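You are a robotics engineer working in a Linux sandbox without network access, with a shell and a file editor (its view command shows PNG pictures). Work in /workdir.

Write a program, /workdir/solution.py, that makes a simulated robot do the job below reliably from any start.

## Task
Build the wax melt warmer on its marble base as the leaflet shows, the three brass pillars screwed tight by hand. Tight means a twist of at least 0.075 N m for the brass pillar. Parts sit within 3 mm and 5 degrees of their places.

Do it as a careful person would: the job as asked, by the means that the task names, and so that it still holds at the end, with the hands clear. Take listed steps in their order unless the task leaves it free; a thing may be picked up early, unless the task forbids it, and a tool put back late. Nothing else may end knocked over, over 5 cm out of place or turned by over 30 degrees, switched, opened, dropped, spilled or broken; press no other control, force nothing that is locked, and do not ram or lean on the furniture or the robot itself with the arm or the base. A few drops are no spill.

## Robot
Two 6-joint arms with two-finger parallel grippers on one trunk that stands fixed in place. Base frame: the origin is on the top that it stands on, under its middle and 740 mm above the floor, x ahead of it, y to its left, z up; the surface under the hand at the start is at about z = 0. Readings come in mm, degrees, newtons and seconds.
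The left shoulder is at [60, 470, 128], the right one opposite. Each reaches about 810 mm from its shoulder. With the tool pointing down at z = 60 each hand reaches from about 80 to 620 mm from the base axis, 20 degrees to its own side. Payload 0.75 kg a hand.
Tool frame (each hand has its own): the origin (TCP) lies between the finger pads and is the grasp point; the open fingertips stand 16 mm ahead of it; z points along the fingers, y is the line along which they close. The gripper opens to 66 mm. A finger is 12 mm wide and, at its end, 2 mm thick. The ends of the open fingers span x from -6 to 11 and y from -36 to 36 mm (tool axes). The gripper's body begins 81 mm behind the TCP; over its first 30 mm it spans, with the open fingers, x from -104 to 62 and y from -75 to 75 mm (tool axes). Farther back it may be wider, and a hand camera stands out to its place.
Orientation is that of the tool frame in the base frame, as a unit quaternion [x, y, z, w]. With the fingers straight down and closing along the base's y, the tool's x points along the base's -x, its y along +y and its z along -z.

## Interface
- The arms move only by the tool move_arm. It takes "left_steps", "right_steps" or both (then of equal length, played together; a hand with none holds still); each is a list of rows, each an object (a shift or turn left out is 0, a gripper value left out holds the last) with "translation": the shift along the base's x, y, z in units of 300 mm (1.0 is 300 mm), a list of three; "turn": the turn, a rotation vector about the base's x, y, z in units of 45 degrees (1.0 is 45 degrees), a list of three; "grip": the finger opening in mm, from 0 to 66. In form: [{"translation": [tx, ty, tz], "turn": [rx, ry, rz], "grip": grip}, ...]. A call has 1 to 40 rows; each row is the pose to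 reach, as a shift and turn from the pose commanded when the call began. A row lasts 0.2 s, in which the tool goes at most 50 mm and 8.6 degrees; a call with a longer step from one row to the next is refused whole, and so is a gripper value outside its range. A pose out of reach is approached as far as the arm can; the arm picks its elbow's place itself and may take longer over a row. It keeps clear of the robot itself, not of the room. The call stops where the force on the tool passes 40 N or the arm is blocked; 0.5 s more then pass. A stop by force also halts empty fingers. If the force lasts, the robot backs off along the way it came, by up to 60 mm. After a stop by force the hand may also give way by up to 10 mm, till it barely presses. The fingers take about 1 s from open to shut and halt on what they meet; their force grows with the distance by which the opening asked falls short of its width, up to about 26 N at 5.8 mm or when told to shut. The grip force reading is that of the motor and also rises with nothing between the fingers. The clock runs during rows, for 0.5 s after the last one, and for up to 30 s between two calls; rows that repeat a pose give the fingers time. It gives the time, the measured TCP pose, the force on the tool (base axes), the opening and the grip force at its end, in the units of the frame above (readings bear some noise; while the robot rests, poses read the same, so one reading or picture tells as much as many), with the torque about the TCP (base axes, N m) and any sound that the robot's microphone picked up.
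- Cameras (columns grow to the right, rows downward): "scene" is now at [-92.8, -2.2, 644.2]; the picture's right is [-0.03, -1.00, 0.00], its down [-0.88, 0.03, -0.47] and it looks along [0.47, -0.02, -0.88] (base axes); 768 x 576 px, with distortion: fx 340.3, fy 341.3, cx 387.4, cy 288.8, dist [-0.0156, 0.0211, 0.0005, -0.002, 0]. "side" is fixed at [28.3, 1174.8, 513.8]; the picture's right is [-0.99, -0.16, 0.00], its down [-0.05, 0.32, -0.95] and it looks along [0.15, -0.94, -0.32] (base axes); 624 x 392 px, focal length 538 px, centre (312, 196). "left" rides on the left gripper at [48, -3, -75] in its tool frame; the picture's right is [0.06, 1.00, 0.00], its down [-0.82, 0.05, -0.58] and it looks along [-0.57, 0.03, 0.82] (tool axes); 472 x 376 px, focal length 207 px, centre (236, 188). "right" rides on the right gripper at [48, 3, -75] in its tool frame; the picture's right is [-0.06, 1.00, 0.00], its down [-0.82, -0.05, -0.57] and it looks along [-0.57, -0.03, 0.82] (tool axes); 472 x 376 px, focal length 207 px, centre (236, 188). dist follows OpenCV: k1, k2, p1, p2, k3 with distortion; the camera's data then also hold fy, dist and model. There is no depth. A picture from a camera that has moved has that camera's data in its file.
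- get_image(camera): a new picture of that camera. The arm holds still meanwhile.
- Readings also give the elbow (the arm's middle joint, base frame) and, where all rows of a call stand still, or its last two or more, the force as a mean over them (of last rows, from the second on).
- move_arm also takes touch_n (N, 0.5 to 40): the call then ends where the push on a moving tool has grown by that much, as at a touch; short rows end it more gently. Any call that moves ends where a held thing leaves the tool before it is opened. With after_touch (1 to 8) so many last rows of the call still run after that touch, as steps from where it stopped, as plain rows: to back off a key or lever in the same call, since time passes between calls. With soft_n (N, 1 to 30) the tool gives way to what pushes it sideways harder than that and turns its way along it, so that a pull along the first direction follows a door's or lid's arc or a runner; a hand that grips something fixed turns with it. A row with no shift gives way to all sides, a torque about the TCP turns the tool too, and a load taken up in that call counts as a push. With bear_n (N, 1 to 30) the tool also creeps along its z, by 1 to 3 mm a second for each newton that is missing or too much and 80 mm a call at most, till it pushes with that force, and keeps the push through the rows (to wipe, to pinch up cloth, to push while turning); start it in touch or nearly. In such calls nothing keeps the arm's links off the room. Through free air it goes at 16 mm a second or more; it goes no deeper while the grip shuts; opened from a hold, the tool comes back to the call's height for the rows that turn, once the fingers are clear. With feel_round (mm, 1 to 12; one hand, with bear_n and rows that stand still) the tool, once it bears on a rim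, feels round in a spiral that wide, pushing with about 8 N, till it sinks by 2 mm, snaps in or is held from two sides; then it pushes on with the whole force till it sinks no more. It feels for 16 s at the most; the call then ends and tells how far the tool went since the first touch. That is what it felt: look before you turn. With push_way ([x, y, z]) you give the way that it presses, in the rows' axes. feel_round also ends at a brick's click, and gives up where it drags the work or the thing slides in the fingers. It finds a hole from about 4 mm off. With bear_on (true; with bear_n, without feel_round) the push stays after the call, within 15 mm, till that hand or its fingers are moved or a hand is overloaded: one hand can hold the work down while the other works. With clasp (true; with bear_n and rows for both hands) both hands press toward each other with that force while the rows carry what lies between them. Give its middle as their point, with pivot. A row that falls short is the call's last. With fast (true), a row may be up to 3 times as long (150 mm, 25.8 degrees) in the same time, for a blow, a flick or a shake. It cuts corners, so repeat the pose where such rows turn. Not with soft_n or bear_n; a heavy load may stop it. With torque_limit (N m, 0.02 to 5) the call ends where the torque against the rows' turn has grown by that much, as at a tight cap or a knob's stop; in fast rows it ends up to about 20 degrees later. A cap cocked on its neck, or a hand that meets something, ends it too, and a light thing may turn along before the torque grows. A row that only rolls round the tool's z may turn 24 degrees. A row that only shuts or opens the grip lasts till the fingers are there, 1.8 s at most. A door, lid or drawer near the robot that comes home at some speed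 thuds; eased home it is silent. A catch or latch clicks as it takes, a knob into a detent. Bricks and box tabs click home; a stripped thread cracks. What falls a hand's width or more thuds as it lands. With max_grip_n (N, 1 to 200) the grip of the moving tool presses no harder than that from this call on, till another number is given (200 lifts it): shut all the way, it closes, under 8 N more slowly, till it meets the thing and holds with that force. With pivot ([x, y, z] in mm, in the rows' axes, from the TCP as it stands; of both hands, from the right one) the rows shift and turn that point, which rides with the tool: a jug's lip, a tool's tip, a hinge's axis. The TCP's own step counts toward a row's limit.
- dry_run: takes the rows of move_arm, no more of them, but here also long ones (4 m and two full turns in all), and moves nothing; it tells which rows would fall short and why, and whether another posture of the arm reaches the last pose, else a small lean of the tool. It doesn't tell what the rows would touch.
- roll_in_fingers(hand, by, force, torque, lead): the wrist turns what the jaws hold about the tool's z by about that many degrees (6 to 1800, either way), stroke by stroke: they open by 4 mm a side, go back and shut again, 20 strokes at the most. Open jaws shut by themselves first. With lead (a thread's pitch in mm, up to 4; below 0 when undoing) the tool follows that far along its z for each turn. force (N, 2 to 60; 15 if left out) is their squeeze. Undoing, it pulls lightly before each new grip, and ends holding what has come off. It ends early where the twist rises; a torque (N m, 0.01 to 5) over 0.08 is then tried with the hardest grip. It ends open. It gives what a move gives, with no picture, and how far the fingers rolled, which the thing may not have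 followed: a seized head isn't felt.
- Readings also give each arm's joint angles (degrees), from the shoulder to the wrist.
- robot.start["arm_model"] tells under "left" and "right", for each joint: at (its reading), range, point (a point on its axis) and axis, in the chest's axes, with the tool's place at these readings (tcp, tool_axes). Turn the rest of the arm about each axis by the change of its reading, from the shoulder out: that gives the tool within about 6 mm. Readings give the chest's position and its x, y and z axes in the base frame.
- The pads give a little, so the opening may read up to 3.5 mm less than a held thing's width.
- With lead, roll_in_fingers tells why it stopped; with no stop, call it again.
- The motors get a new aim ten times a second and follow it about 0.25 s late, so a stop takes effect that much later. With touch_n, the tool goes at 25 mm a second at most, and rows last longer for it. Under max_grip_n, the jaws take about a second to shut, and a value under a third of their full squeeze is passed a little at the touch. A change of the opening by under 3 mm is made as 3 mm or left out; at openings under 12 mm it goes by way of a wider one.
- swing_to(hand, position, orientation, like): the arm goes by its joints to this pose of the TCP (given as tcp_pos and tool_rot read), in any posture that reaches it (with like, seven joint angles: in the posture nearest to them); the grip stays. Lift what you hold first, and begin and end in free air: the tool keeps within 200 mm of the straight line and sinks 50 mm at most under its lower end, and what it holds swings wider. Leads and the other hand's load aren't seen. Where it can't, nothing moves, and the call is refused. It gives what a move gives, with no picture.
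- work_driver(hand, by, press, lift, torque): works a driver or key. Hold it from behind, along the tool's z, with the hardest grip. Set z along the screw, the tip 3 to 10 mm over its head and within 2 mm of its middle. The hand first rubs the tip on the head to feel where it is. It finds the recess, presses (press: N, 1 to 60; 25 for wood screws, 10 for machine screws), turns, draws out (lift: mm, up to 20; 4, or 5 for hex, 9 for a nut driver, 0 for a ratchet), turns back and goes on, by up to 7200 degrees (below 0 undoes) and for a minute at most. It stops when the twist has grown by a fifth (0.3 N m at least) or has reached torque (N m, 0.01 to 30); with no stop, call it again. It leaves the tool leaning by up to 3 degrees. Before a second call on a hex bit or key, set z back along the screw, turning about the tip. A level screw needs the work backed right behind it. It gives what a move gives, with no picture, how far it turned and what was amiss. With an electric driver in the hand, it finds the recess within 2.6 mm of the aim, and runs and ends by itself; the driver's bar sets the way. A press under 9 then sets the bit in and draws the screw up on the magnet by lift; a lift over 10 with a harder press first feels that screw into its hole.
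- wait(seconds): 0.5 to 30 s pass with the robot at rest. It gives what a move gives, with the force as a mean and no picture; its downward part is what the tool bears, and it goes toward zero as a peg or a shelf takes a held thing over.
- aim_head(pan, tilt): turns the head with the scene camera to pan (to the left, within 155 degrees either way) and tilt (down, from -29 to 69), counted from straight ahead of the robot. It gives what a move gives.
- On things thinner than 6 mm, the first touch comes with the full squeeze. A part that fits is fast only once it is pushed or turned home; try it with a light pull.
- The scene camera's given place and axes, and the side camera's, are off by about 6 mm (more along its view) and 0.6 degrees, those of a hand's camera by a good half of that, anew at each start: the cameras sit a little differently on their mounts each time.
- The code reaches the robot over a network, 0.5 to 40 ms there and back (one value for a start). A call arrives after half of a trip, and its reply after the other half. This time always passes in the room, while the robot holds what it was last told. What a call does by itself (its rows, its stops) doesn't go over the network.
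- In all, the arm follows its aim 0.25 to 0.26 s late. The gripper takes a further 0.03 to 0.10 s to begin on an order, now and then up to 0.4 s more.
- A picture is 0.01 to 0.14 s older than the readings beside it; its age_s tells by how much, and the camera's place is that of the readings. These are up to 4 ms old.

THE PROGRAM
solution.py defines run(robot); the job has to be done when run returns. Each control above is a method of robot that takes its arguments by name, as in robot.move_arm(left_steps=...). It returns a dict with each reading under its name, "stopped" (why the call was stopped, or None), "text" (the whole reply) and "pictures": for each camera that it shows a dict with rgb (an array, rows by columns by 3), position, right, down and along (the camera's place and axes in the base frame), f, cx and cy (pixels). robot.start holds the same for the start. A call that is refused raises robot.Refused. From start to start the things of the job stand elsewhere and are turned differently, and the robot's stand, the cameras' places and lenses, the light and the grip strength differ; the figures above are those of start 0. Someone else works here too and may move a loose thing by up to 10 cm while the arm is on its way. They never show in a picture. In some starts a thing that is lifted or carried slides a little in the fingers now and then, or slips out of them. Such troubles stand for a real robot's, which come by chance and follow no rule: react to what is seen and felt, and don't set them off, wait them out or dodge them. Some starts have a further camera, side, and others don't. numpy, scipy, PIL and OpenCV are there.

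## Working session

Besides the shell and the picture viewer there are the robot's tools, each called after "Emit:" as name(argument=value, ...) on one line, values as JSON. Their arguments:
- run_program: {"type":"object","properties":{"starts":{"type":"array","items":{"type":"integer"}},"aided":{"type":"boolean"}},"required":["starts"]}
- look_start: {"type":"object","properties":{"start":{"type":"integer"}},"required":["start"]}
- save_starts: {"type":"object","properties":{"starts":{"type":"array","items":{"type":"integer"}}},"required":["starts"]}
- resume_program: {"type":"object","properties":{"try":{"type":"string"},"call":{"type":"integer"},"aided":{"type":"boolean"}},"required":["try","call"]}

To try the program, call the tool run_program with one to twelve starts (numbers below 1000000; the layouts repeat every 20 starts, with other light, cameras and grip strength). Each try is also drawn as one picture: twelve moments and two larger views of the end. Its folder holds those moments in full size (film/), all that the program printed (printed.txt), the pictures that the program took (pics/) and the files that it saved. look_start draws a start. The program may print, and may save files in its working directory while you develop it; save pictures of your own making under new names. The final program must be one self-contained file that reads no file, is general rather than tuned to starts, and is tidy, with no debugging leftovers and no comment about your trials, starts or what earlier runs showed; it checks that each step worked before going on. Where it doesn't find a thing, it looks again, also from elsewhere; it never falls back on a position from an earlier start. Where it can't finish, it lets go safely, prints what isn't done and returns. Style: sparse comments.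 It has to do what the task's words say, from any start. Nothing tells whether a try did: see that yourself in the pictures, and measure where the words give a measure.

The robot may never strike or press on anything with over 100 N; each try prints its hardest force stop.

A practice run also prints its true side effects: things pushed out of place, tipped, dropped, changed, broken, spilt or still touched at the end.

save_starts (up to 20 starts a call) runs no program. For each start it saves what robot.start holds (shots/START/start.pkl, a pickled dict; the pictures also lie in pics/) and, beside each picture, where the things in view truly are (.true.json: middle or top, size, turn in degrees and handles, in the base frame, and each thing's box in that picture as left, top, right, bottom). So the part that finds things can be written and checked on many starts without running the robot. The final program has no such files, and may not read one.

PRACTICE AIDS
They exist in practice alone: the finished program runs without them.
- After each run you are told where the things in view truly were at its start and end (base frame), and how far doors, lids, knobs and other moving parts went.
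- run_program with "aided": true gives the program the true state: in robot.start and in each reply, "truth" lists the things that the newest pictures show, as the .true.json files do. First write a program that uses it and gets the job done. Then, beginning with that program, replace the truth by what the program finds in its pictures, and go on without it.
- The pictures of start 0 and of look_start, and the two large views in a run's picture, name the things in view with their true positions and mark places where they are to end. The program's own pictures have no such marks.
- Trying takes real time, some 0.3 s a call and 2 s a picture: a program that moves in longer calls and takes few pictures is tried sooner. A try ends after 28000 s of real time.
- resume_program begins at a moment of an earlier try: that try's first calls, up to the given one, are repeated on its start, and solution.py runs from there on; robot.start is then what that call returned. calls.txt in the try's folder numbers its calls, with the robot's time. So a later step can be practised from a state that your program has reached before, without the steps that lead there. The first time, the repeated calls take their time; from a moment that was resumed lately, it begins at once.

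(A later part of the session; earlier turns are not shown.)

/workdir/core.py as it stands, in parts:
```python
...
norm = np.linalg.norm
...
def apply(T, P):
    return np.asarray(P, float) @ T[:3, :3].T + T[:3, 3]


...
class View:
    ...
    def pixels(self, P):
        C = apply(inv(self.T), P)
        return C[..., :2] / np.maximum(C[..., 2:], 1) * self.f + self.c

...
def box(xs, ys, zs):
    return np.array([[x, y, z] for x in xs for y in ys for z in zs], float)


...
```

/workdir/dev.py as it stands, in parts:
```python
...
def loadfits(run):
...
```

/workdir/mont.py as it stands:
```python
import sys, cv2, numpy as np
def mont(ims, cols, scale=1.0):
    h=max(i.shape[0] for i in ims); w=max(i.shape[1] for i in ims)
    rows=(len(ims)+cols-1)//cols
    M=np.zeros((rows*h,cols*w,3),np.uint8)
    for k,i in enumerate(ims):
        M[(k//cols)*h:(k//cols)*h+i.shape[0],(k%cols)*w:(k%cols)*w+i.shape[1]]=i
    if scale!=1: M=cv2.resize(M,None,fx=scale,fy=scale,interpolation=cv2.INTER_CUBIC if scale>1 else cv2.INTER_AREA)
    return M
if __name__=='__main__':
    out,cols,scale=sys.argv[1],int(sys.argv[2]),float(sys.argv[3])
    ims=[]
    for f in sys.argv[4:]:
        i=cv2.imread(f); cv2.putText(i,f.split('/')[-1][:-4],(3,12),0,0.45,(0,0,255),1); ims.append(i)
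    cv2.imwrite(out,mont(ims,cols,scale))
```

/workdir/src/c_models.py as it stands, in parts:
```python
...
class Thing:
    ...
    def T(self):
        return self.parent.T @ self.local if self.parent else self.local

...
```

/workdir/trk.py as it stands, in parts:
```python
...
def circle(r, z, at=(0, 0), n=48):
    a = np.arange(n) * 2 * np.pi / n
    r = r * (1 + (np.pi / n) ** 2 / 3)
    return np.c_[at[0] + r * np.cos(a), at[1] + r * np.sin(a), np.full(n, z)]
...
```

View /workdir/v/a.png

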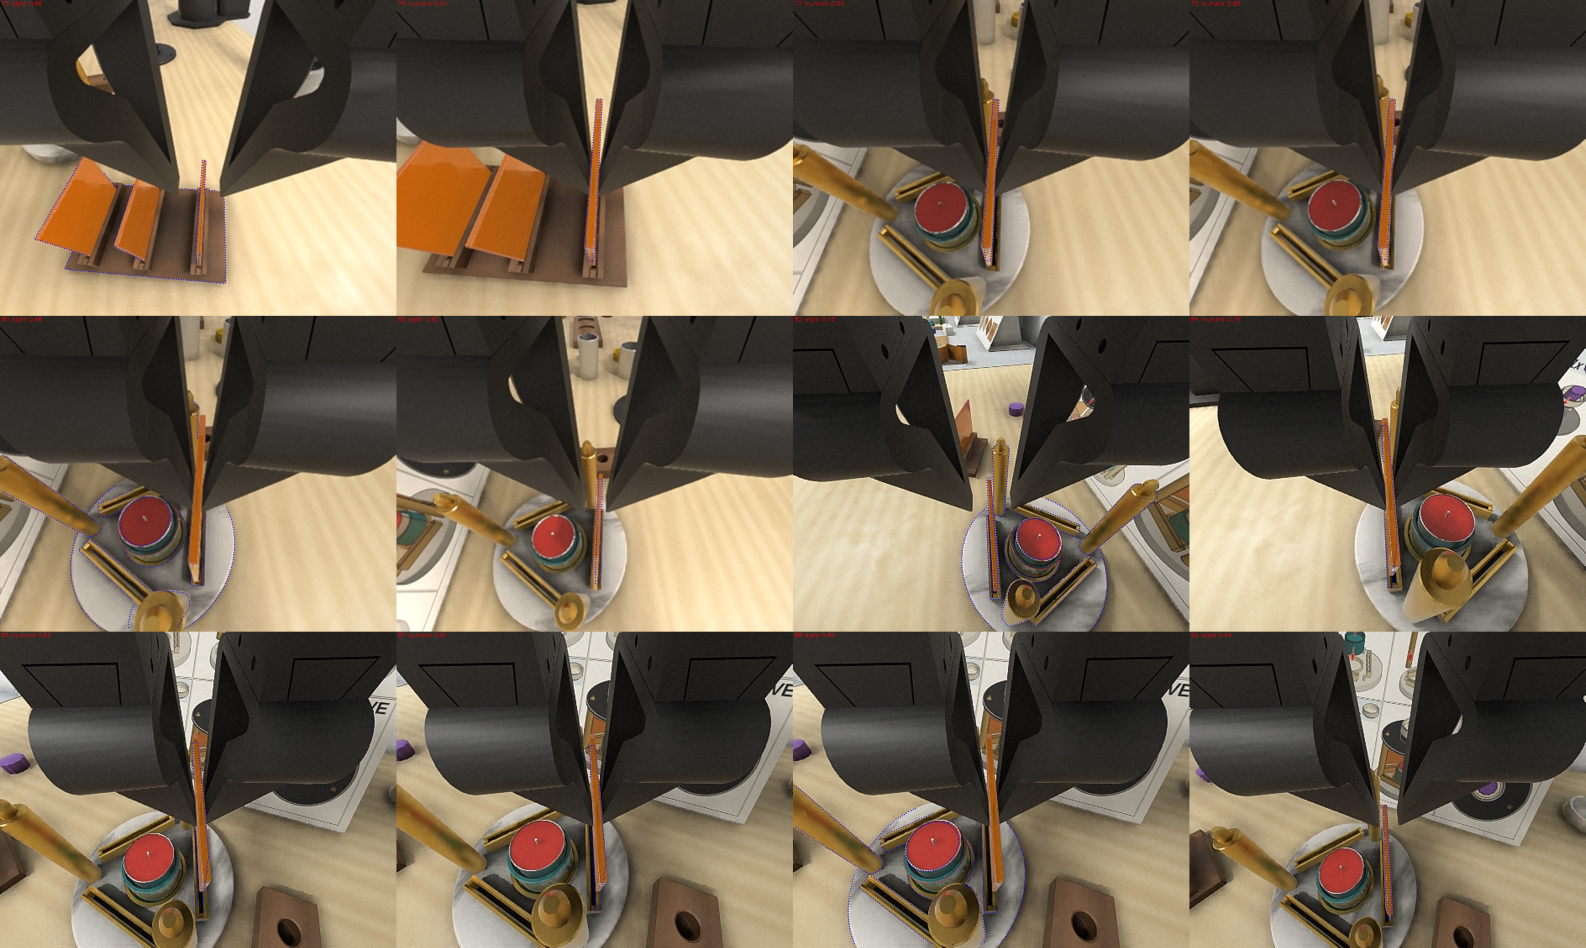

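```bash
cd /workdir && python - <<'EOF'
from dev import *
F=loadfits('018_start18'); G=loadfits('018_start0')
ims=[]
for f in [F[i] for i in (76,77,79,84,85,87,92,93,95)]+[G[i] for i in (65,66,68)]:
    v=f['view']; T=f['T']; C=box((-33.7,33.7),(0,),(0,76)); W=apply(T,C)
    k=np.argsort(norm(W-v.T[:3,3],axis=1)); s=np.sign(C[k[0],0])
    uv=v.pixels(apply(T,[[s*33.7,0,76],[s*33.7,0,0]])); c=uv.mean(0).round().astype(int)
    K=7; x0,y0=c[0]-16,c[1]-32
    im=cv2.resize(v.rgb[y0:y0+64,x0:x0+32,::-1],None,fx=K,fy=K,interpolation=cv2.INTER_CUBIC)
    for u in uv: cv2.circle(im,tuple(((u-[x0,y0]+.5)*K).round().astype(int).tolist()),2,(255,0,0),-1)
    ims.append(im[::-1,::-1].copy())
cv2.imwrite('v/a.png',mont(ims,6,1))
EOF
```

```text
(no output)
```

View /workdir/v/a.png

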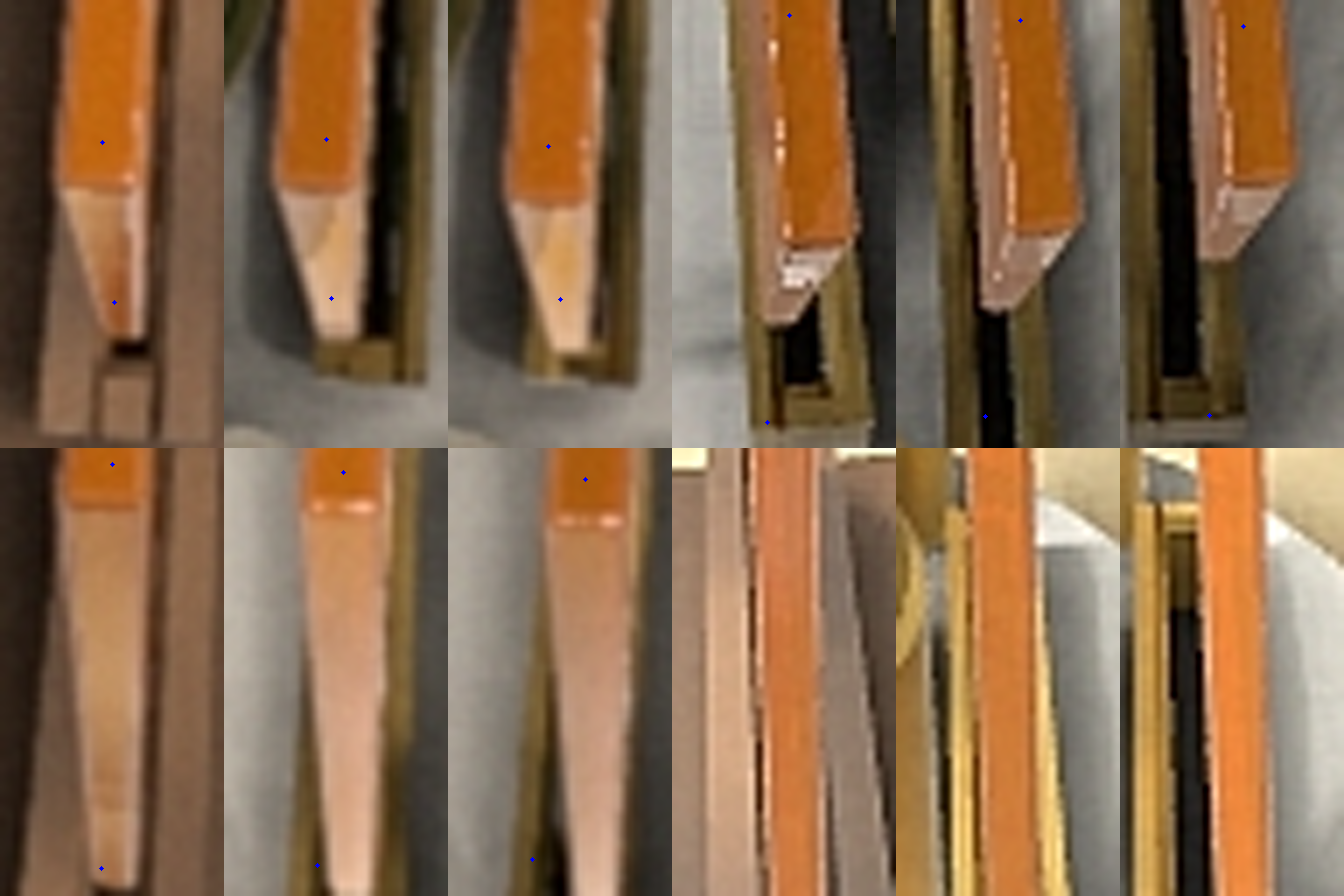

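```bash
cd /workdir && wc -l src/*.py *.py && cat build.sh && cat src/a_kin.py src/b_vision.py
```

```text
   105 src/a_kin.py
   188 src/b_vision.py
    94 src/c_models.py
   193 src/d_arm.py
    65 src/e_scene.py
   431 src/f_job.py
  1076 core.py
    95 dbg.py
    41 dev.py
    43 e1.py
    26 e2.py
    23 e3.py
    37 e4.py
    22 e5.py
    27 e6.py
    12 e7.py
    38 geo.py
    55 geo_base.py
    83 geo_fing.py
    37 kinfit.py
    15 mont.py
  1183 solution.py
    12 t1.py
    11 t10.py
     9 t2.py
    10 t3.py
    17 t4.py
    20 t5.py
    19 t6.py
     9 t7.py
    37 t8.py
    10 t9.py
   154 trk.py
    13 v1.py
  4210 total
#!/bin/sh
cd /workdir
cat src/*.py > core.py
cat core.py "$@" > solution.py
import copy

import cv2
import numpy as np
from scipy.ndimage import map_coordinates
from scipy.optimize import least_squares
from scipy.spatial import ConvexHull
from scipy.spatial.transform import Rotation

# Lengths are in mm, angles in degrees, poses are 4x4 matrices in the robot's base frame.

UP = np.array([0.0, 0.0, 1.0])
DOWN = np.diag([-1.0, 1.0, -1.0])
UPPER, FORE, HAND, CRANK = 305.85, 300.0, 199.7, 11.23
REACH = 599.0
norm = np.linalg.norm


def rot(v):
    return cv2.Rodrigues(np.radians(np.array(v, float)))[0]


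def rotvec(R):
    v = np.array([R[2, 1] - R[1, 2], R[0, 2] - R[2, 0], R[1, 0] - R[0, 1]]) / 2
    if np.trace(R) < -0.9:
        return Rotation.from_matrix(R).as_rotvec(degrees=True)
    return v * heading([(np.trace(R) - 1) / 2, norm(v)]) / max(norm(v), 1e-15)


def rz(a):
    return rot([0, 0, a])


def ry(a):
    return rot([0, a, 0])


def pose(R, p):
    T = np.eye(4)
    T[:3, :3], T[:3, 3] = R, p
    return T


def flat(x, y, z=0.0, yaw=0.0):
    return pose(rz(yaw), [x, y, z])


def inv(T):
    return pose(T[:3, :3].T, -T[:3, :3].T @ T[:3, 3])


def apply(T, P):
    return np.asarray(P, float) @ T[:3, :3].T + T[:3, 3]


def gap(A, B):
    """Shift and turn, in base axes, that take pose A to pose B."""
    return np.r_[B[:3, 3] - A[:3, 3], rotvec(B[:3, :3] @ A[:3, :3].T)]


def nudge(T, d):
    return pose(rot(d[3:6]) @ T[:3, :3], T[:3, 3] + d[:3])


def raised(T, dz):
    return flat(0, 0, dz) @ T


def wrap(a, period=360.0):
    return (a + period / 2) % period - period / 2


def heading(v):
    return np.degrees(np.arctan2(v[1], v[0]))


def lean(T):
    return np.degrees(np.arccos(min(1.0, abs(T[2, 2]))))


def fk(shoulder, q):
    A = rz(q[0])
    p = shoulder + A @ ry(q[1] + CRANK)[:, 2] * UPPER
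    A = A @ ry(q[1] + q[2])
    p = p + A[:, 2] * FORE
    A = A @ rz(q[3]) @ ry(q[4]) @ rz(q[5])
    return pose(A, p + A[:, 2] * HAND)


def stretch(shoulder, T):
    return norm(T[:3, 3] - T[:3, 2] * HAND - shoulder)


def ik(shoulder, T):
    w = T[:3, 3] - T[:3, 2] * HAND - shoulder
    bend = np.arccos(np.clip((w @ w - UPPER ** 2 - FORE ** 2) / (2 * UPPER * FORE), -1, 0.98))
    lift = heading([UPPER + FORE * np.cos(bend), FORE * np.sin(bend)])
    q0, q1, q2 = heading(w), heading([w[2], norm(w[:2])]) - lift - CRANK, np.degrees(bend) + CRANK
    W = (rz(q0) @ ry(q1 + q2)).T @ T[:3, :3]
    return np.array([q0, q1, q2, heading(W[:, 2]), heading([W[2, 2], norm(W[:2, 2])]), heading([-W[2, 0], W[2, 1]])])


def jacobian(shoulder, q):
    T = fk(shoulder, q)
    return np.array([gap(T, fk(shoulder, q + d)) for d in np.eye(6) * 0.02]).T / 0.02


# ---- Vision: outlines of known shapes are fitted to colour edges ----

# Weights of red, green and blue (each over the brightness) and of the log brightness.
TINTS = dict(brass=(0, 1, -1, 0), marble=(0, -1, 1, 0), teal=(-1, 1.3, -0.3, 0), red=(1, -1, 0, 0),
             purple=(0.3, -1, 0.7, 0), amber=(0.8, -0.4, -0.4, 0), wood=(1, -1, 0, -0.4),
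             black=(0, 0, 0, -0.6), white=(-0.5, -0.7, 1.2, 0))


class View:
    def __init__(self, picture, T=None):
        self.rgb = np.asarray(picture["rgb"])
        self.f = np.array([picture["f"], picture.get("fy", picture["f"])])
        self.c = np.array([picture["cx"], picture["cy"]]) - 0.5
        if picture.get("dist") is not None:
            K = np.array([[self.f[0], 0, self.c[0]], [0, self.f[1], self.c[1]], [0, 0, 1]])
            self.rgb = cv2.undistort(self.rgb, K, np.array(picture["dist"], float))
        axes = np.array([picture["right"], picture["down"], picture["along"]]).T
        self.T = pose(rot(rotvec(axes)), picture["position"]) if T is None else T
        self.solids = []
        self.maps = {}

    def tint(self, name, blur=0.0):
        if (name, blur) not in self.maps:
            if blur:
                m = cv2.GaussianBlur(self.tint(name), (0, 0), blur)
            else:
                x = cv2.GaussianBlur(self.rgb.astype(np.float32), (0, 0), 0.6)
                y = x.mean(2) + 12
                m = x @ np.float32(TINTS[name][:3]) / y + np.log(y) * TINTS[name][3]
            self.maps[name, blur] = m
        return self.maps[name, blur]

    def pixels(self, P):
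        C = apply(inv(self.T), P)
        return C[..., :2] / np.maximum(C[..., 2:], 1) * self.f + self.c

    def framed(self, uv):
        return ((uv > 3) & (uv < np.array(self.rgb.shape[1::-1]) - 4)).all(-1)

    def hidden(self, P, solids, tint=None):
        """Which points lie behind one of these (piece, pose) pairs, or before one of this tint."""
        out = np.zeros(len(P), bool)
        clear = 1 - 2.5 / norm(P - self.T[:3, 3], axis=1)
        for piece, T in solids:
            W = inv(T)
            eye = apply(W, self.T[:3, 3])
            rate = (apply(W, P) - eye) @ piece.planes[:, :3].T
            t = (piece.halo - piece.planes @ np.r_[eye, 1]) / np.where(rate == 0, 1e-9, rate)
            enter = np.where(rate < 0, t, 0).max(1)
            out |= enter < np.minimum(np.where(rate >= 0, t, 9).min(1), 9 if tint and piece.tint == tint else clear)
        return out


class Piece:
    """The convex hull of some points. Its outline counts in a range of heights, and where it lies within another's."""

    def __init__(self, points, tint=None, sign=1, solid=True, heights=(-1e9, 1e9), within=None, halo=0.5):
        self.P, self.tint, self.sign, self.within, self.halo = points, tint, sign, within, halo
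        self.heights = np.array(heights)
        self.planes = np.unique(ConvexHull(points).equations.round(4), axis=0) if solid else None

    def at(self, T):
        piece = copy.copy(self)
        piece.P, piece.heights = apply(T, self.P), self.heights + T[2, 3]
        piece.within = None if self.within is None else apply(T, self.within)
        piece.planes = None if self.planes is None else self.planes @ inv(T)
        return piece


def lathe(*profile, at=(0, 0), n=48):
    a = np.arange(n) * 2 * np.pi / n
    unit = np.c_[np.cos(a), np.sin(a)] * (1 + (np.pi / n) ** 2 / 3)
    return np.vstack([np.c_[unit * r + at, np.full(n, z)] for r, z in profile])


def box(xs, ys, zs):
    return np.array([[x, y, z] for x in xs for y in ys for z in zs], float)


def solids(model, T):
    return [(piece, T) for piece in model if piece.planes is not None]


def sample(image, uv):
    return map_coordinates(image, [uv[..., 1].ravel(), uv[..., 0].ravel()], order=1, mode="nearest").reshape(uv.shape[:-1])


def silhouette(view, P):
    uv = view.pixels(P)
    k = cv2.convexHull(uv.astype(np.float32), returnPoints=False)[:, 0]
    side = np.roll(uv[k], -1, 0) - uv[k]
    length = norm(side, axis=1) + 1e-9
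    return k, uv[k], length, side[:, ::-1] * [1, -1] / length[:, None]


def outline(view, model, T, spacing=3.0, masked=True):
    """For each piece: points of its visible outline (in the thing's frame) and their normals in the picture."""
    out = []
    for piece in model:
        if not piece.tint:
            continue
        world = apply(T, piece.P)
        k, _, length, normal = silhouette(view, world)
        ends = np.r_[0, np.cumsum(length)]
        along = np.arange(spacing / 2, ends[-1], max(spacing, ends[-1] / 800))
        i = np.searchsorted(ends, along) - 1
        depth = np.maximum(apply(inv(view.T), world[k])[:, 2], 1)
        a = (along - ends[i]) / length[i]
        a = (a * depth[i] / (a * depth[i] + (1 - a) * np.roll(depth, -1)[i]))[:, None]
        P = piece.P[k[i]] * (1 - a) + piece.P[np.roll(k, -1)[i]] * a
        world = apply(T, P)
        uv = view.pixels(world)
        ok = (P[:, 2] > piece.heights[0]) & (P[:, 2] < piece.heights[1])
        others = [s for s in solids(model, T) if s[0] is not piece] + (view.solids if masked else [])
        ok[ok] = ~view.hidden(world[ok], others, piece.planes is not None and piece.tint)
        if masked:
            ok &= view.framed(uv)
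        if piece.within is not None:
            _, corner, _, out_of = silhouette(view, apply(T, piece.within))
            ok &= (uv @ out_of.T - (corner * out_of).sum(1)).max(1) < 0
        if ok.any():
            out.append((piece, P[ok], normal[i[ok]] * piece.sign))
    return out


def edges(view, tint, uv, normal, reach):
    """Offset along each normal, and strength, of the nearest fall in this tint."""
    t = np.arange(-reach - 1.5, reach + 1.6, 0.5)
    line = uv[:, None] + t[:, None] * normal[:, None]
    across = (normal[:, ::-1] * [1, -1])[:, None]
    profile = sum(sample(view.tint(tint), line + s * across) for s in (-1, 0, 1)) / 3
    fall = profile[:, :-4] - profile[:, 4:]
    before, here, after, t = fall[:, :-2], fall[:, 1:-1], fall[:, 2:], t[3:-3]
    peaks = np.where((here >= before) & (here > after), np.maximum(here, 0), 0)
    best = np.arange(len(uv)), np.argmax(np.sqrt(peaks) * (1 - 0.5 * (t / reach) ** 2), 1)
    a, b, c = before[best], here[best], after[best]
    return t[best[1]] + 0.25 * np.clip((a - c) / np.minimum(a - 2 * b + c, -1e-6), -1, 1), peaks[best]


def search(view, model, T, radius, step, yaws=(0,), blur=1.5):
    """The best place for the outline among level shifts and turns of T, and its score."""
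    g = np.arange(-round(radius / step), round(radius / step) + 1) * step
    shifts = np.array([[x, y, 0] for x in g for y in g if np.hypot(x, y) <= radius + step / 2])
    best = (-1.0, T)
    for yaw in yaws:
        turned = nudge(T, [0, 0, 0, 0, 0, yaw])
        total, count = np.zeros(len(shifts)), 1
        for piece, P, normal in outline(view, model, turned, 5, masked=False):
            uv = view.pixels(apply(turned, P) + shifts[:, None])
            m = view.tint(piece.tint, blur)
            fall = sample(m, uv - normal * blur) - sample(m, uv + normal * blur)
            total += (np.maximum(fall / (abs(fall) + 0.08), -0.4) * view.framed(uv)).sum(1)
            count += len(P)
        i = np.argmax(total)
        if total[i] / count > best[0]:
            best = (total[i] / count, nudge(turned, np.r_[shifts[i], 0, 0, 0]))
    return best


def fit(view, model, T, sigma, reaches=(6, 4, 3, 2, 2), frame=None):
    """Refine a pose whose doubt in a frame is sigma. Gives it, the share of the outline that matches, and the count."""
    x, prior = np.zeros(7), np.diag(np.r_[sigma, 0.3] ** -2.0)
    frame = T if frame is None else frame
    local = inv(frame) @ T

    def moved(x):
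        return frame @ pose(rot(x[3:6]), x[:3]) @ local

    for reach in reaches:
        found = [(P, n) + edges(view, p.tint, view.pixels(apply(moved(x), P)), n, reach)
                 for p, P, n in outline(view, model, moved(x))]
        if not found:
            return T, 0.0, 0
        P, normal, offset, strength = (np.concatenate(column) for column in zip(*found))

        def across(x):
            return (view.pixels(apply(moved(x), P)) * normal).sum(1) + x[6]

        target = across(x) - x[6] + offset
        J = np.array([across(x + d) - across(x) for d in np.eye(7) * 0.02]).T / 0.02
        for tolerance in (0.5, 0.35, 0.25):
            miss = across(x) - target
            weight = np.clip(strength / 0.1, 0, 1) * (strength > 0.03) / (1 + (miss / (tolerance * reach)) ** 2) ** 2
            x = x - np.linalg.solve(J.T @ (J * weight[:, None]) + prior, J.T @ (weight * miss) + prior @ x)
    good = (strength > 0.03) & (abs(across(x) - target) < 1.2)
    return moved(x), good.mean(), good.sum()
```

```bash
cd /workdir && cat src/c_models.py src/d_arm.py
```

```text
# ---- The things, each with its origin in the middle of its underside ----

DECK, SLOT_R, STUD_R = 18.0, 39.0, 56.0
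THIRDS = (0, 120, 240)
RACK_PLACES = (-50, 0, 50)
STUDS = [flat(0, 0, 0, a) @ flat(STUD_R, 0, DECK + 3) for a in THIRDS]
CHANNELS = [flat(0, 0, 0, a + 60) @ flat(SLOT_R, 0, DECK + 2, 90) for a in THIRDS]
CHANNEL_DEPTH, SCREW_GRIP = 10.0, 59.0


def rim(r, z, tint, sign=1, at=(0, 0), n=48):
    return Piece(lathe((r, z), at=at, n=n), tint, sign, solid=False)


def sector(r0, r1, z0, z1, angle):
    return np.array([rz(angle + a) @ [r, 0, z] for a in (-15, 15) for r in (r0, r1 / np.cos(np.radians(15))) for z in (z0, z1)])


BASE = ([Piece(box((SLOT_R - 4.5, SLOT_R + 4.5), (-37, 37), (DECK, 30)) @ rz(a + 60).T, "brass") for a in THIRDS]
        + [Piece(lathe((26.75, DECK), (26.75, 23.2)), "brass", halo=-1.5),
           Piece(lathe((70, 0), (70, DECK - 1.3), (68.7, DECK)), "marble", halo=-1.5),
           Piece(lathe((24.6, 23.2)), "brass", -1, False, within=lathe((23.6, DECK)))])
HOLDER = [rim(22.5, 26, "teal"), Piece(lathe((23, 0), (23, 25.5)), halo=0.2)]
LIGHT = [rim(17.9, 16, "red"), Piece(lathe((19, 0), (19, 16)), halo=0.2)]
PILLAR = [Piece(lathe((6.5, 0), (6.5, 95), n=24), "brass", halo=1.0), Piece(lathe((3, 95), (3, 101), (1, 105), n=8))]
PANE = [Piece(box((-33.7, 33.7), (-1.5, 1.5), (0, 76)), "amber")]
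PLATE = ([Piece(lathe((68.2, 0), (68.2, 5.5)), "black", solid=False), rim(24.85, 16.5, "white", -1)]
         + [rim(3.9, 5.8, "white", -1, rz(a)[:2, 0] * STUD_R, 16) for a in THIRDS]
         + [Piece(sector(25.5, r, 0, z, a), halo=0) for r, z in ((67, 5), (27, 16.5)) for a in range(0, 360, 30)])
DISH = [rim(30, 21, "white"), Piece(lathe((24, 0), (30, 6.5), (30, 22)), halo=-0.5)]
WAX = [Piece(lathe((15.5, 0), (16.6, 17.6), (9, 20)), "purple")]
BLOCK = [Piece(box((-20.7, 20.7), (-74.8, 74.8), (0, 22)), "wood", halo=-1)]
STAND = ([Piece(box((-45, 45), (-75, 75), (0, 10)), "wood", halo=-1)]
         + [Piece(box((-40, 40), (y - 6, y + 6), (10, 24)), halo=0) for y in RACK_PLACES])
LEAFLET = [Piece(np.array([[x, y, z] for y in (-210, 210) for x, z in ((0, 0), (193, 265), (196, 263), (4, 0))]),
                 "white", heights=(-1, 70))]
FINGER = np.array([[17.09, 21.69, -31.04], [7.7, 0.66, 15.85], [-1.62, -0.07, 13.88], [-22.1, 5.66, -42.42],
                   [19, 45, -50], [19, 45, -66], [-30, 8, -66], [-30, 45, -66]])
ROBOT = ([Piece(lathe((105, 0), (105, 20), at=(60, y), n=12)) for y in (-470, 470)]
         + [Piece(lathe((70, 0), (70, 150), at=(60, y), n=12)) for y in (-470, 470)]
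         + [Piece(np.vstack([lathe((50, 0), (50, 80), n=12), lathe((25, 640), at=(-150, 0), n=12)]))])


def fingers(opening):
    return [Piece((FINGER + [0, opening / 2, 0]) * [1, side, 1], halo=1.0) for side in (1, -1)]


def finger_edges(opening):
    return [Piece(piece.P[:4], "black", solid=False, heights=(-25, 20)) for piece in fingers(opening)]


def hand_balls(opening):
    """Balls (x, y, z, radius) that cover the hand, in the tool frame."""
    finger = [(2, 2, 11, 5), (2, 5, 0, 8), (7, 11, -20, 9), (-9, 9, -20, 9), (10, 20, -45, 12), (-14, 18, -45, 12),
              (8, 28, -70, 14), (-14, 28, -70, 14)]
    balls = [(x, side * (y + opening / 2), z, r) for x, y, z, r in finger for side in (1, -1)]
    balls += [(x, y, -98, 18) for x in (-15, 15) for y in (-50, -25, 0, 25, 50)]
    return np.array(balls + [(48, 0, -78, 14), (-88, 10, -110, 19), (-88, -10, -110, 19), (-55, 0, -125, 22),
                             (0, 0, -145, 45), (0, 0, -200, 45)], float)


class Thing:
    """A thing that stands on the table, sits on another thing or is held by an arm."""

    def __init__(self, name, model, colour, size, period=None, width=0.0, grip=0.0, force=200):
        self.name, self.model, self.colour, self.size, self.period = name, model, np.array(colour), size, period
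        self.width, self.grip, self.force = width, grip, force
        self.height = max(piece.P[:, 2].max() for piece in model)
        self.parent, self.local, self.children = None, np.eye(4), []

    @property
    def T(self):
        return self.parent.T @ self.local if self.parent else self.local

    def put(self, T, parent=None):
        if self.parent:
            self.parent.children.remove(self)
        if parent:
            parent.children.append(self)
        self.parent, self.local = parent, inv(parent.T) @ T if parent else T

    def family(self):
        return [self] + [thing for child in self.children for thing in child.family()]

    def assembly(self):
        return self.model + [piece.at(child.local) for child in self.children for piece in child.assembly()]

    def root(self):
        return self.parent.root() if isinstance(self.parent, Thing) else self

    def yaws(self, step):
        return np.arange(0, self.period, step) if self.period else [0]


# ---- Arms ----

MOUNTS = dict(left=pose(rot([-28.08, -26.47, 83.62]), [47.75, -2.9, -75.21]),
              right=pose(rot([-26.84, -28.56, 90.19]), [48.01, 3.11, -75.19]))


class Trouble(Exception):
    pass


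class Arm:
    """An arm whose joint offsets and camera mount are measured, and whose joint friction is fed forward."""

    def __init__(self, robot, side):
        self.robot, self.side = robot, side
        self.sign = 1 if side == "left" else -1
        self.shoulder = np.array([60.0, 470.0 * self.sign, 128.0])
        self.offset, self.mount, self.finger_mount = np.zeros(6), MOUNTS[side], MOUNTS[side]
        self.width = np.array([0.34, 1.0, 0.8, 0.2, 0.35, 0.3])
        self.bias, self.way = np.zeros(6), np.zeros(6)
        self.children, self.parked = [], False
        self.read(robot.start)
        self.command = self.q + self.band(self.q)[0]

    def read(self, reply):
        q = np.array(reply[self.side + "_joint angles"])[[0, 1, 3, 4, 5, 6]]
        q = q * ([-1, 1, 1, -1, 1, -1] if self.side == "left" else 1)
        J = jacobian(self.shoulder, q)[:3]
        miss = reply[self.side + "_tcp_pos"] - fk(self.shoulder, q)[:3, 3]
        self.q = q + J.T @ np.linalg.solve(J @ J.T + np.eye(3), miss)
        self.opening = reply[self.side + "_opening"]
        self.reply = reply

    @property
    def T(self):
        return fk(self.shoulder, self.q + self.offset)

    def azimuth(self, p):
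        return heading(p[:2] - self.shoulder[:2])

    def aim(self, p, yaw=0.0, tilt=0.0):
        """The tool at p, turned by yaw from the arm's own direction and tilted to point away from the shoulder."""
        return pose(rz(self.azimuth(p)) @ ry(-tilt) @ rz(yaw) @ DOWN, p)

    def reaches(self, T, margin=0.0):
        q = ik(self.shoulder, T)
        return (stretch(self.shoulder, T) < REACH - margin and -95 < q[1] < 66 and q[2] < 165
                and abs(q[3]) < 100 and 10 < q[4] < 121 and abs(q[5]) < 160)

    def eased(self, T, pivot=None):
        """T, tilted about a point to face away from the shoulder as far as it takes to reach it."""
        pivot = T[:3, 3] if pivot is None else pivot
        axis = rz(self.azimuth(pivot))[:, 1]
        for tilt in range(60):
            R = rot(-tilt * axis)
            E = pose(R, pivot - R @ pivot) @ T
            if stretch(self.shoulder, E) < REACH and ik(self.shoulder, E)[4] < 120:
                break
        return E

    def polar(self, T):
        """Radius, azimuth and height of the tool, then its tilt (two numbers) and roll in the arm's plane."""
        p, a = T[:3, 3], self.azimuth(T[:3, 3])
        R = rz(-a) @ T[:3, :3] @ DOWN
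        swing = np.cross(UP, R[:, 2])
        swing *= heading([R[2, 2], norm(swing)]) / max(norm(swing), 1e-12)
        return np.r_[norm(p[:2] - self.shoulder[:2]), a, p[2], swing[:2], heading((rot(-swing) @ R)[:, 0])]

    def between(self, start, goal, shares):
        a, b = self.polar(start), self.polar(goal)
        return [pose(rz(w[1]) @ rot([w[3], w[4], 0]) @ rz(w[5]) @ DOWN, np.r_[self.shoulder[:2], w[2]] + rz(w[1])[:, 0] * w[0])
                for w in a + np.outer(shares, b - a)]

    def path(self, start, goal, speed):
        length = max(norm(goal[:3, 3] - start[:3, 3]), norm((self.polar(goal) - self.polar(start))[3:]) * 3.5)
        n = int(max(2, np.ceil(length / speed * 7.5), min(6, np.sqrt(length) * 1.3)))
        t = np.arange(1, n + 1) / n
        return self.between(start, goal, t * t * (3 - 2 * t))

    def band(self, q):
        """Middle and half width of each joint's dead band between command and rest."""
        load = np.sin(np.radians(q[1] + CRANK)) + 0.55 * np.sin(np.radians(q[1] + q[2]))
        return self.bias + [0, -1.1 * load, 0, 0, 0, 0], self.width * [1, 0.9 + abs(load), 1, 1, 1, 1] / 2

    def anchor(self):
        """Give an absolute pose, so that the commanded one is known exactly from here on."""
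        self.bias = np.zeros(6)
        self.command = self.q + self.band(self.q)[0]
        T = fk(self.shoulder, self.command)
        self.read(self.robot.swing_to(hand=self.side, position=list(T[:3, 3]), like=self.reply[self.side + "_joint angles"],
                                      orientation=list(Rotation.from_matrix(T[:3, :3]).as_quat())))

    def send(self, commands, hold=2, grip=None, **options):
        """Play joint commands as rows. False if they end at the torque limit; any other stop is trouble."""
        chain = [self.command]
        for b in commands:
            a = chain[-1]
            step = gap(fk(self.shoulder, a), fk(self.shoulder, b))
            n = int(max(norm(step[:3]) / 45, norm(step[3:]) / 7.5) if (a[:5] != b[:5]).any() else abs(b[5] - a[5]) / 23) + 1
            chain += [a + (b - a) * (i + 1) / n for i in range(n - 1)] + [b]
        chain += chain[-1:] * hold
        while len(chain) > 1:
            steps = [gap(fk(self.shoulder, chain[0]), fk(self.shoulder, q)) for q in chain[1:41]]
            n = next((i for i, d in enumerate(steps) if norm(d[3:]) > 155), len(steps))
            rows = [dict(translation=list(d[:3] / 300), turn=list(d[3:] / 45)) for d in steps[:n]]
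            if grip is not None:
                rows[0]["grip"] = float(grip)
            self.read(self.robot.move_arm(**{self.side + "_steps": rows}, **options))
            chain, why = chain[n:], self.reply["stopped"]
            self.command = self.q.copy() if why else chain[0]
            if why and "torque grew" in why:
                return False
            if why:
                raise Trouble(why)
        return True

    def move(self, *goals, speed=150, **options):
        return self.follow([T for a, b in zip((self.T, *goals), goals) for T in self.path(a, b, speed)], **options)

    def follow(self, poses, free=True, **options):
        """Go through these poses, each joint led by its dead band; in free air, learn where the bands lie."""
        aim, way, self.parked = self.q.copy(), self.way.copy(), False
        middle, half = self.band(aim)
        slack, run, commands = np.clip(self.command - aim - middle, -half, half), np.zeros(6), []
        for T in poses:
            q = ik(self.shoulder, T) - self.offset
            middle, half = self.band(q)
            go, sense = abs(q - aim) > 0.04, np.sign(q - aim)
            run[go & (sense != way)] = 0
            run[go] += abs(q - aim)[go]
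            way[go], aim[go] = sense[go], q[go]
            slack = np.where(go, way * half, slack)
            commands.append(aim + middle + slack)
        self.way = way
        done = self.send(commands, **options)
        if free:
            middle, half = self.band(self.q)
            lead, slid = self.command - middle - self.q, (run > 0) & (run - (aim - self.q) * way > 0.06)
            self.bias = self.bias + lead - np.where(slid, way * half, np.clip(lead, -half, half))
        return done

    def roll(self, angle, step=22.0, **options):
        angles = np.linspace(self.command[5], angle, int(abs(angle - self.command[5]) / step) + 2)[1:]
        return self.send([np.r_[self.command[:5], a] for a in angles], hold=0, **options)

    def relax(self, press, **options):
        """Command the middle of the dead bands, so that shaking leaves the arm where it is; press leans it downward."""
        middle, half = self.band(self.q)
        self.send([self.q + middle + half * [0, press, 0, 0, 0, 0]], **options)

    def settle(self, goal, point, tolerance, tries=5):
        """Correct until a point that rides with the tool is that close, sideways, to where the goal puts it."""
        local = apply(inv(goal), point)
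        for attempt in range(tries + 1):
            miss = apply(self.T, local) - point
            if attempt == tries or (norm(miss[:2]) < tolerance and abs(miss[2]) < 1.2 + tolerance and norm(gap(self.T, goal)[3:]) < 1.5):
                return attempt
            self.move(goal, speed=40)

    def grip(self, opening, force=200):
        self.send([self.command], hold=1, grip=opening, max_grip_n=force)

    def look(self):
        view = View(self.robot.get_image(camera=self.side)["pictures"][self.side], self.T @ self.mount)
        view.solids = solids(fingers(self.opening), self.T)
        return view

    def find_mount(self, picture):
        """The open fingers in the hand's picture tell where its camera sits."""
        view, model = View(picture, self.mount), finger_edges(self.opening)
        _, T = max((search(view, model, flat(0, 0, z), 8, 1, blur=3) for z in range(-8, 9, 2)), key=lambda r: r[0])
        T, share, _ = fit(view, model, T, [4, 4, 4, 0.4, 0.4, 0.4], (8, 6, 4, 3, 2, 2))
        self.mount = self.finger_mount = inv(T) @ self.mount
        return share


def calibrate(arms, sightings):
    """Fit joint offsets and mounts to (arm, joint angles, base in the camera's frame). Gives the base and the worst miss."""
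    doubt = np.tile([1.2, 1.5, 2, 2.5, 2.5, 2.5, 0.5, 0.5, 0.5, 0.25, 0.25, 0.25], len(arms))

    def misses(x):
        base, own = flat(x[-3], x[-2], 0, x[-1]), dict(zip(arms, x[:-3].reshape(-1, 12)))
        return np.concatenate([gap(base, fk(arm.shoulder, q + own[arm][:6]) @ nudge(arm.finger_mount, own[arm][6:]) @ seen)
                               / [0.5, 0.5, 0.8, 0.4, 0.4, 0.25] for arm, q, seen in sightings] + [x[:-3] / doubt])

    arm, q, seen = sightings[0]
    first = fk(arm.shoulder, q) @ arm.mount @ seen
    x = least_squares(misses, np.r_[0 * doubt, first[:2, 3], heading(first[:, 0])], loss="soft_l1", f_scale=2).x
    for arm, own in zip(arms, x[:-3].reshape(-1, 12)):
        arm.offset, arm.mount = own[:6], nudge(arm.finger_mount, own[6:])
    return flat(x[-3], x[-2], 0, x[-1]), abs(misses(x)).max()
```

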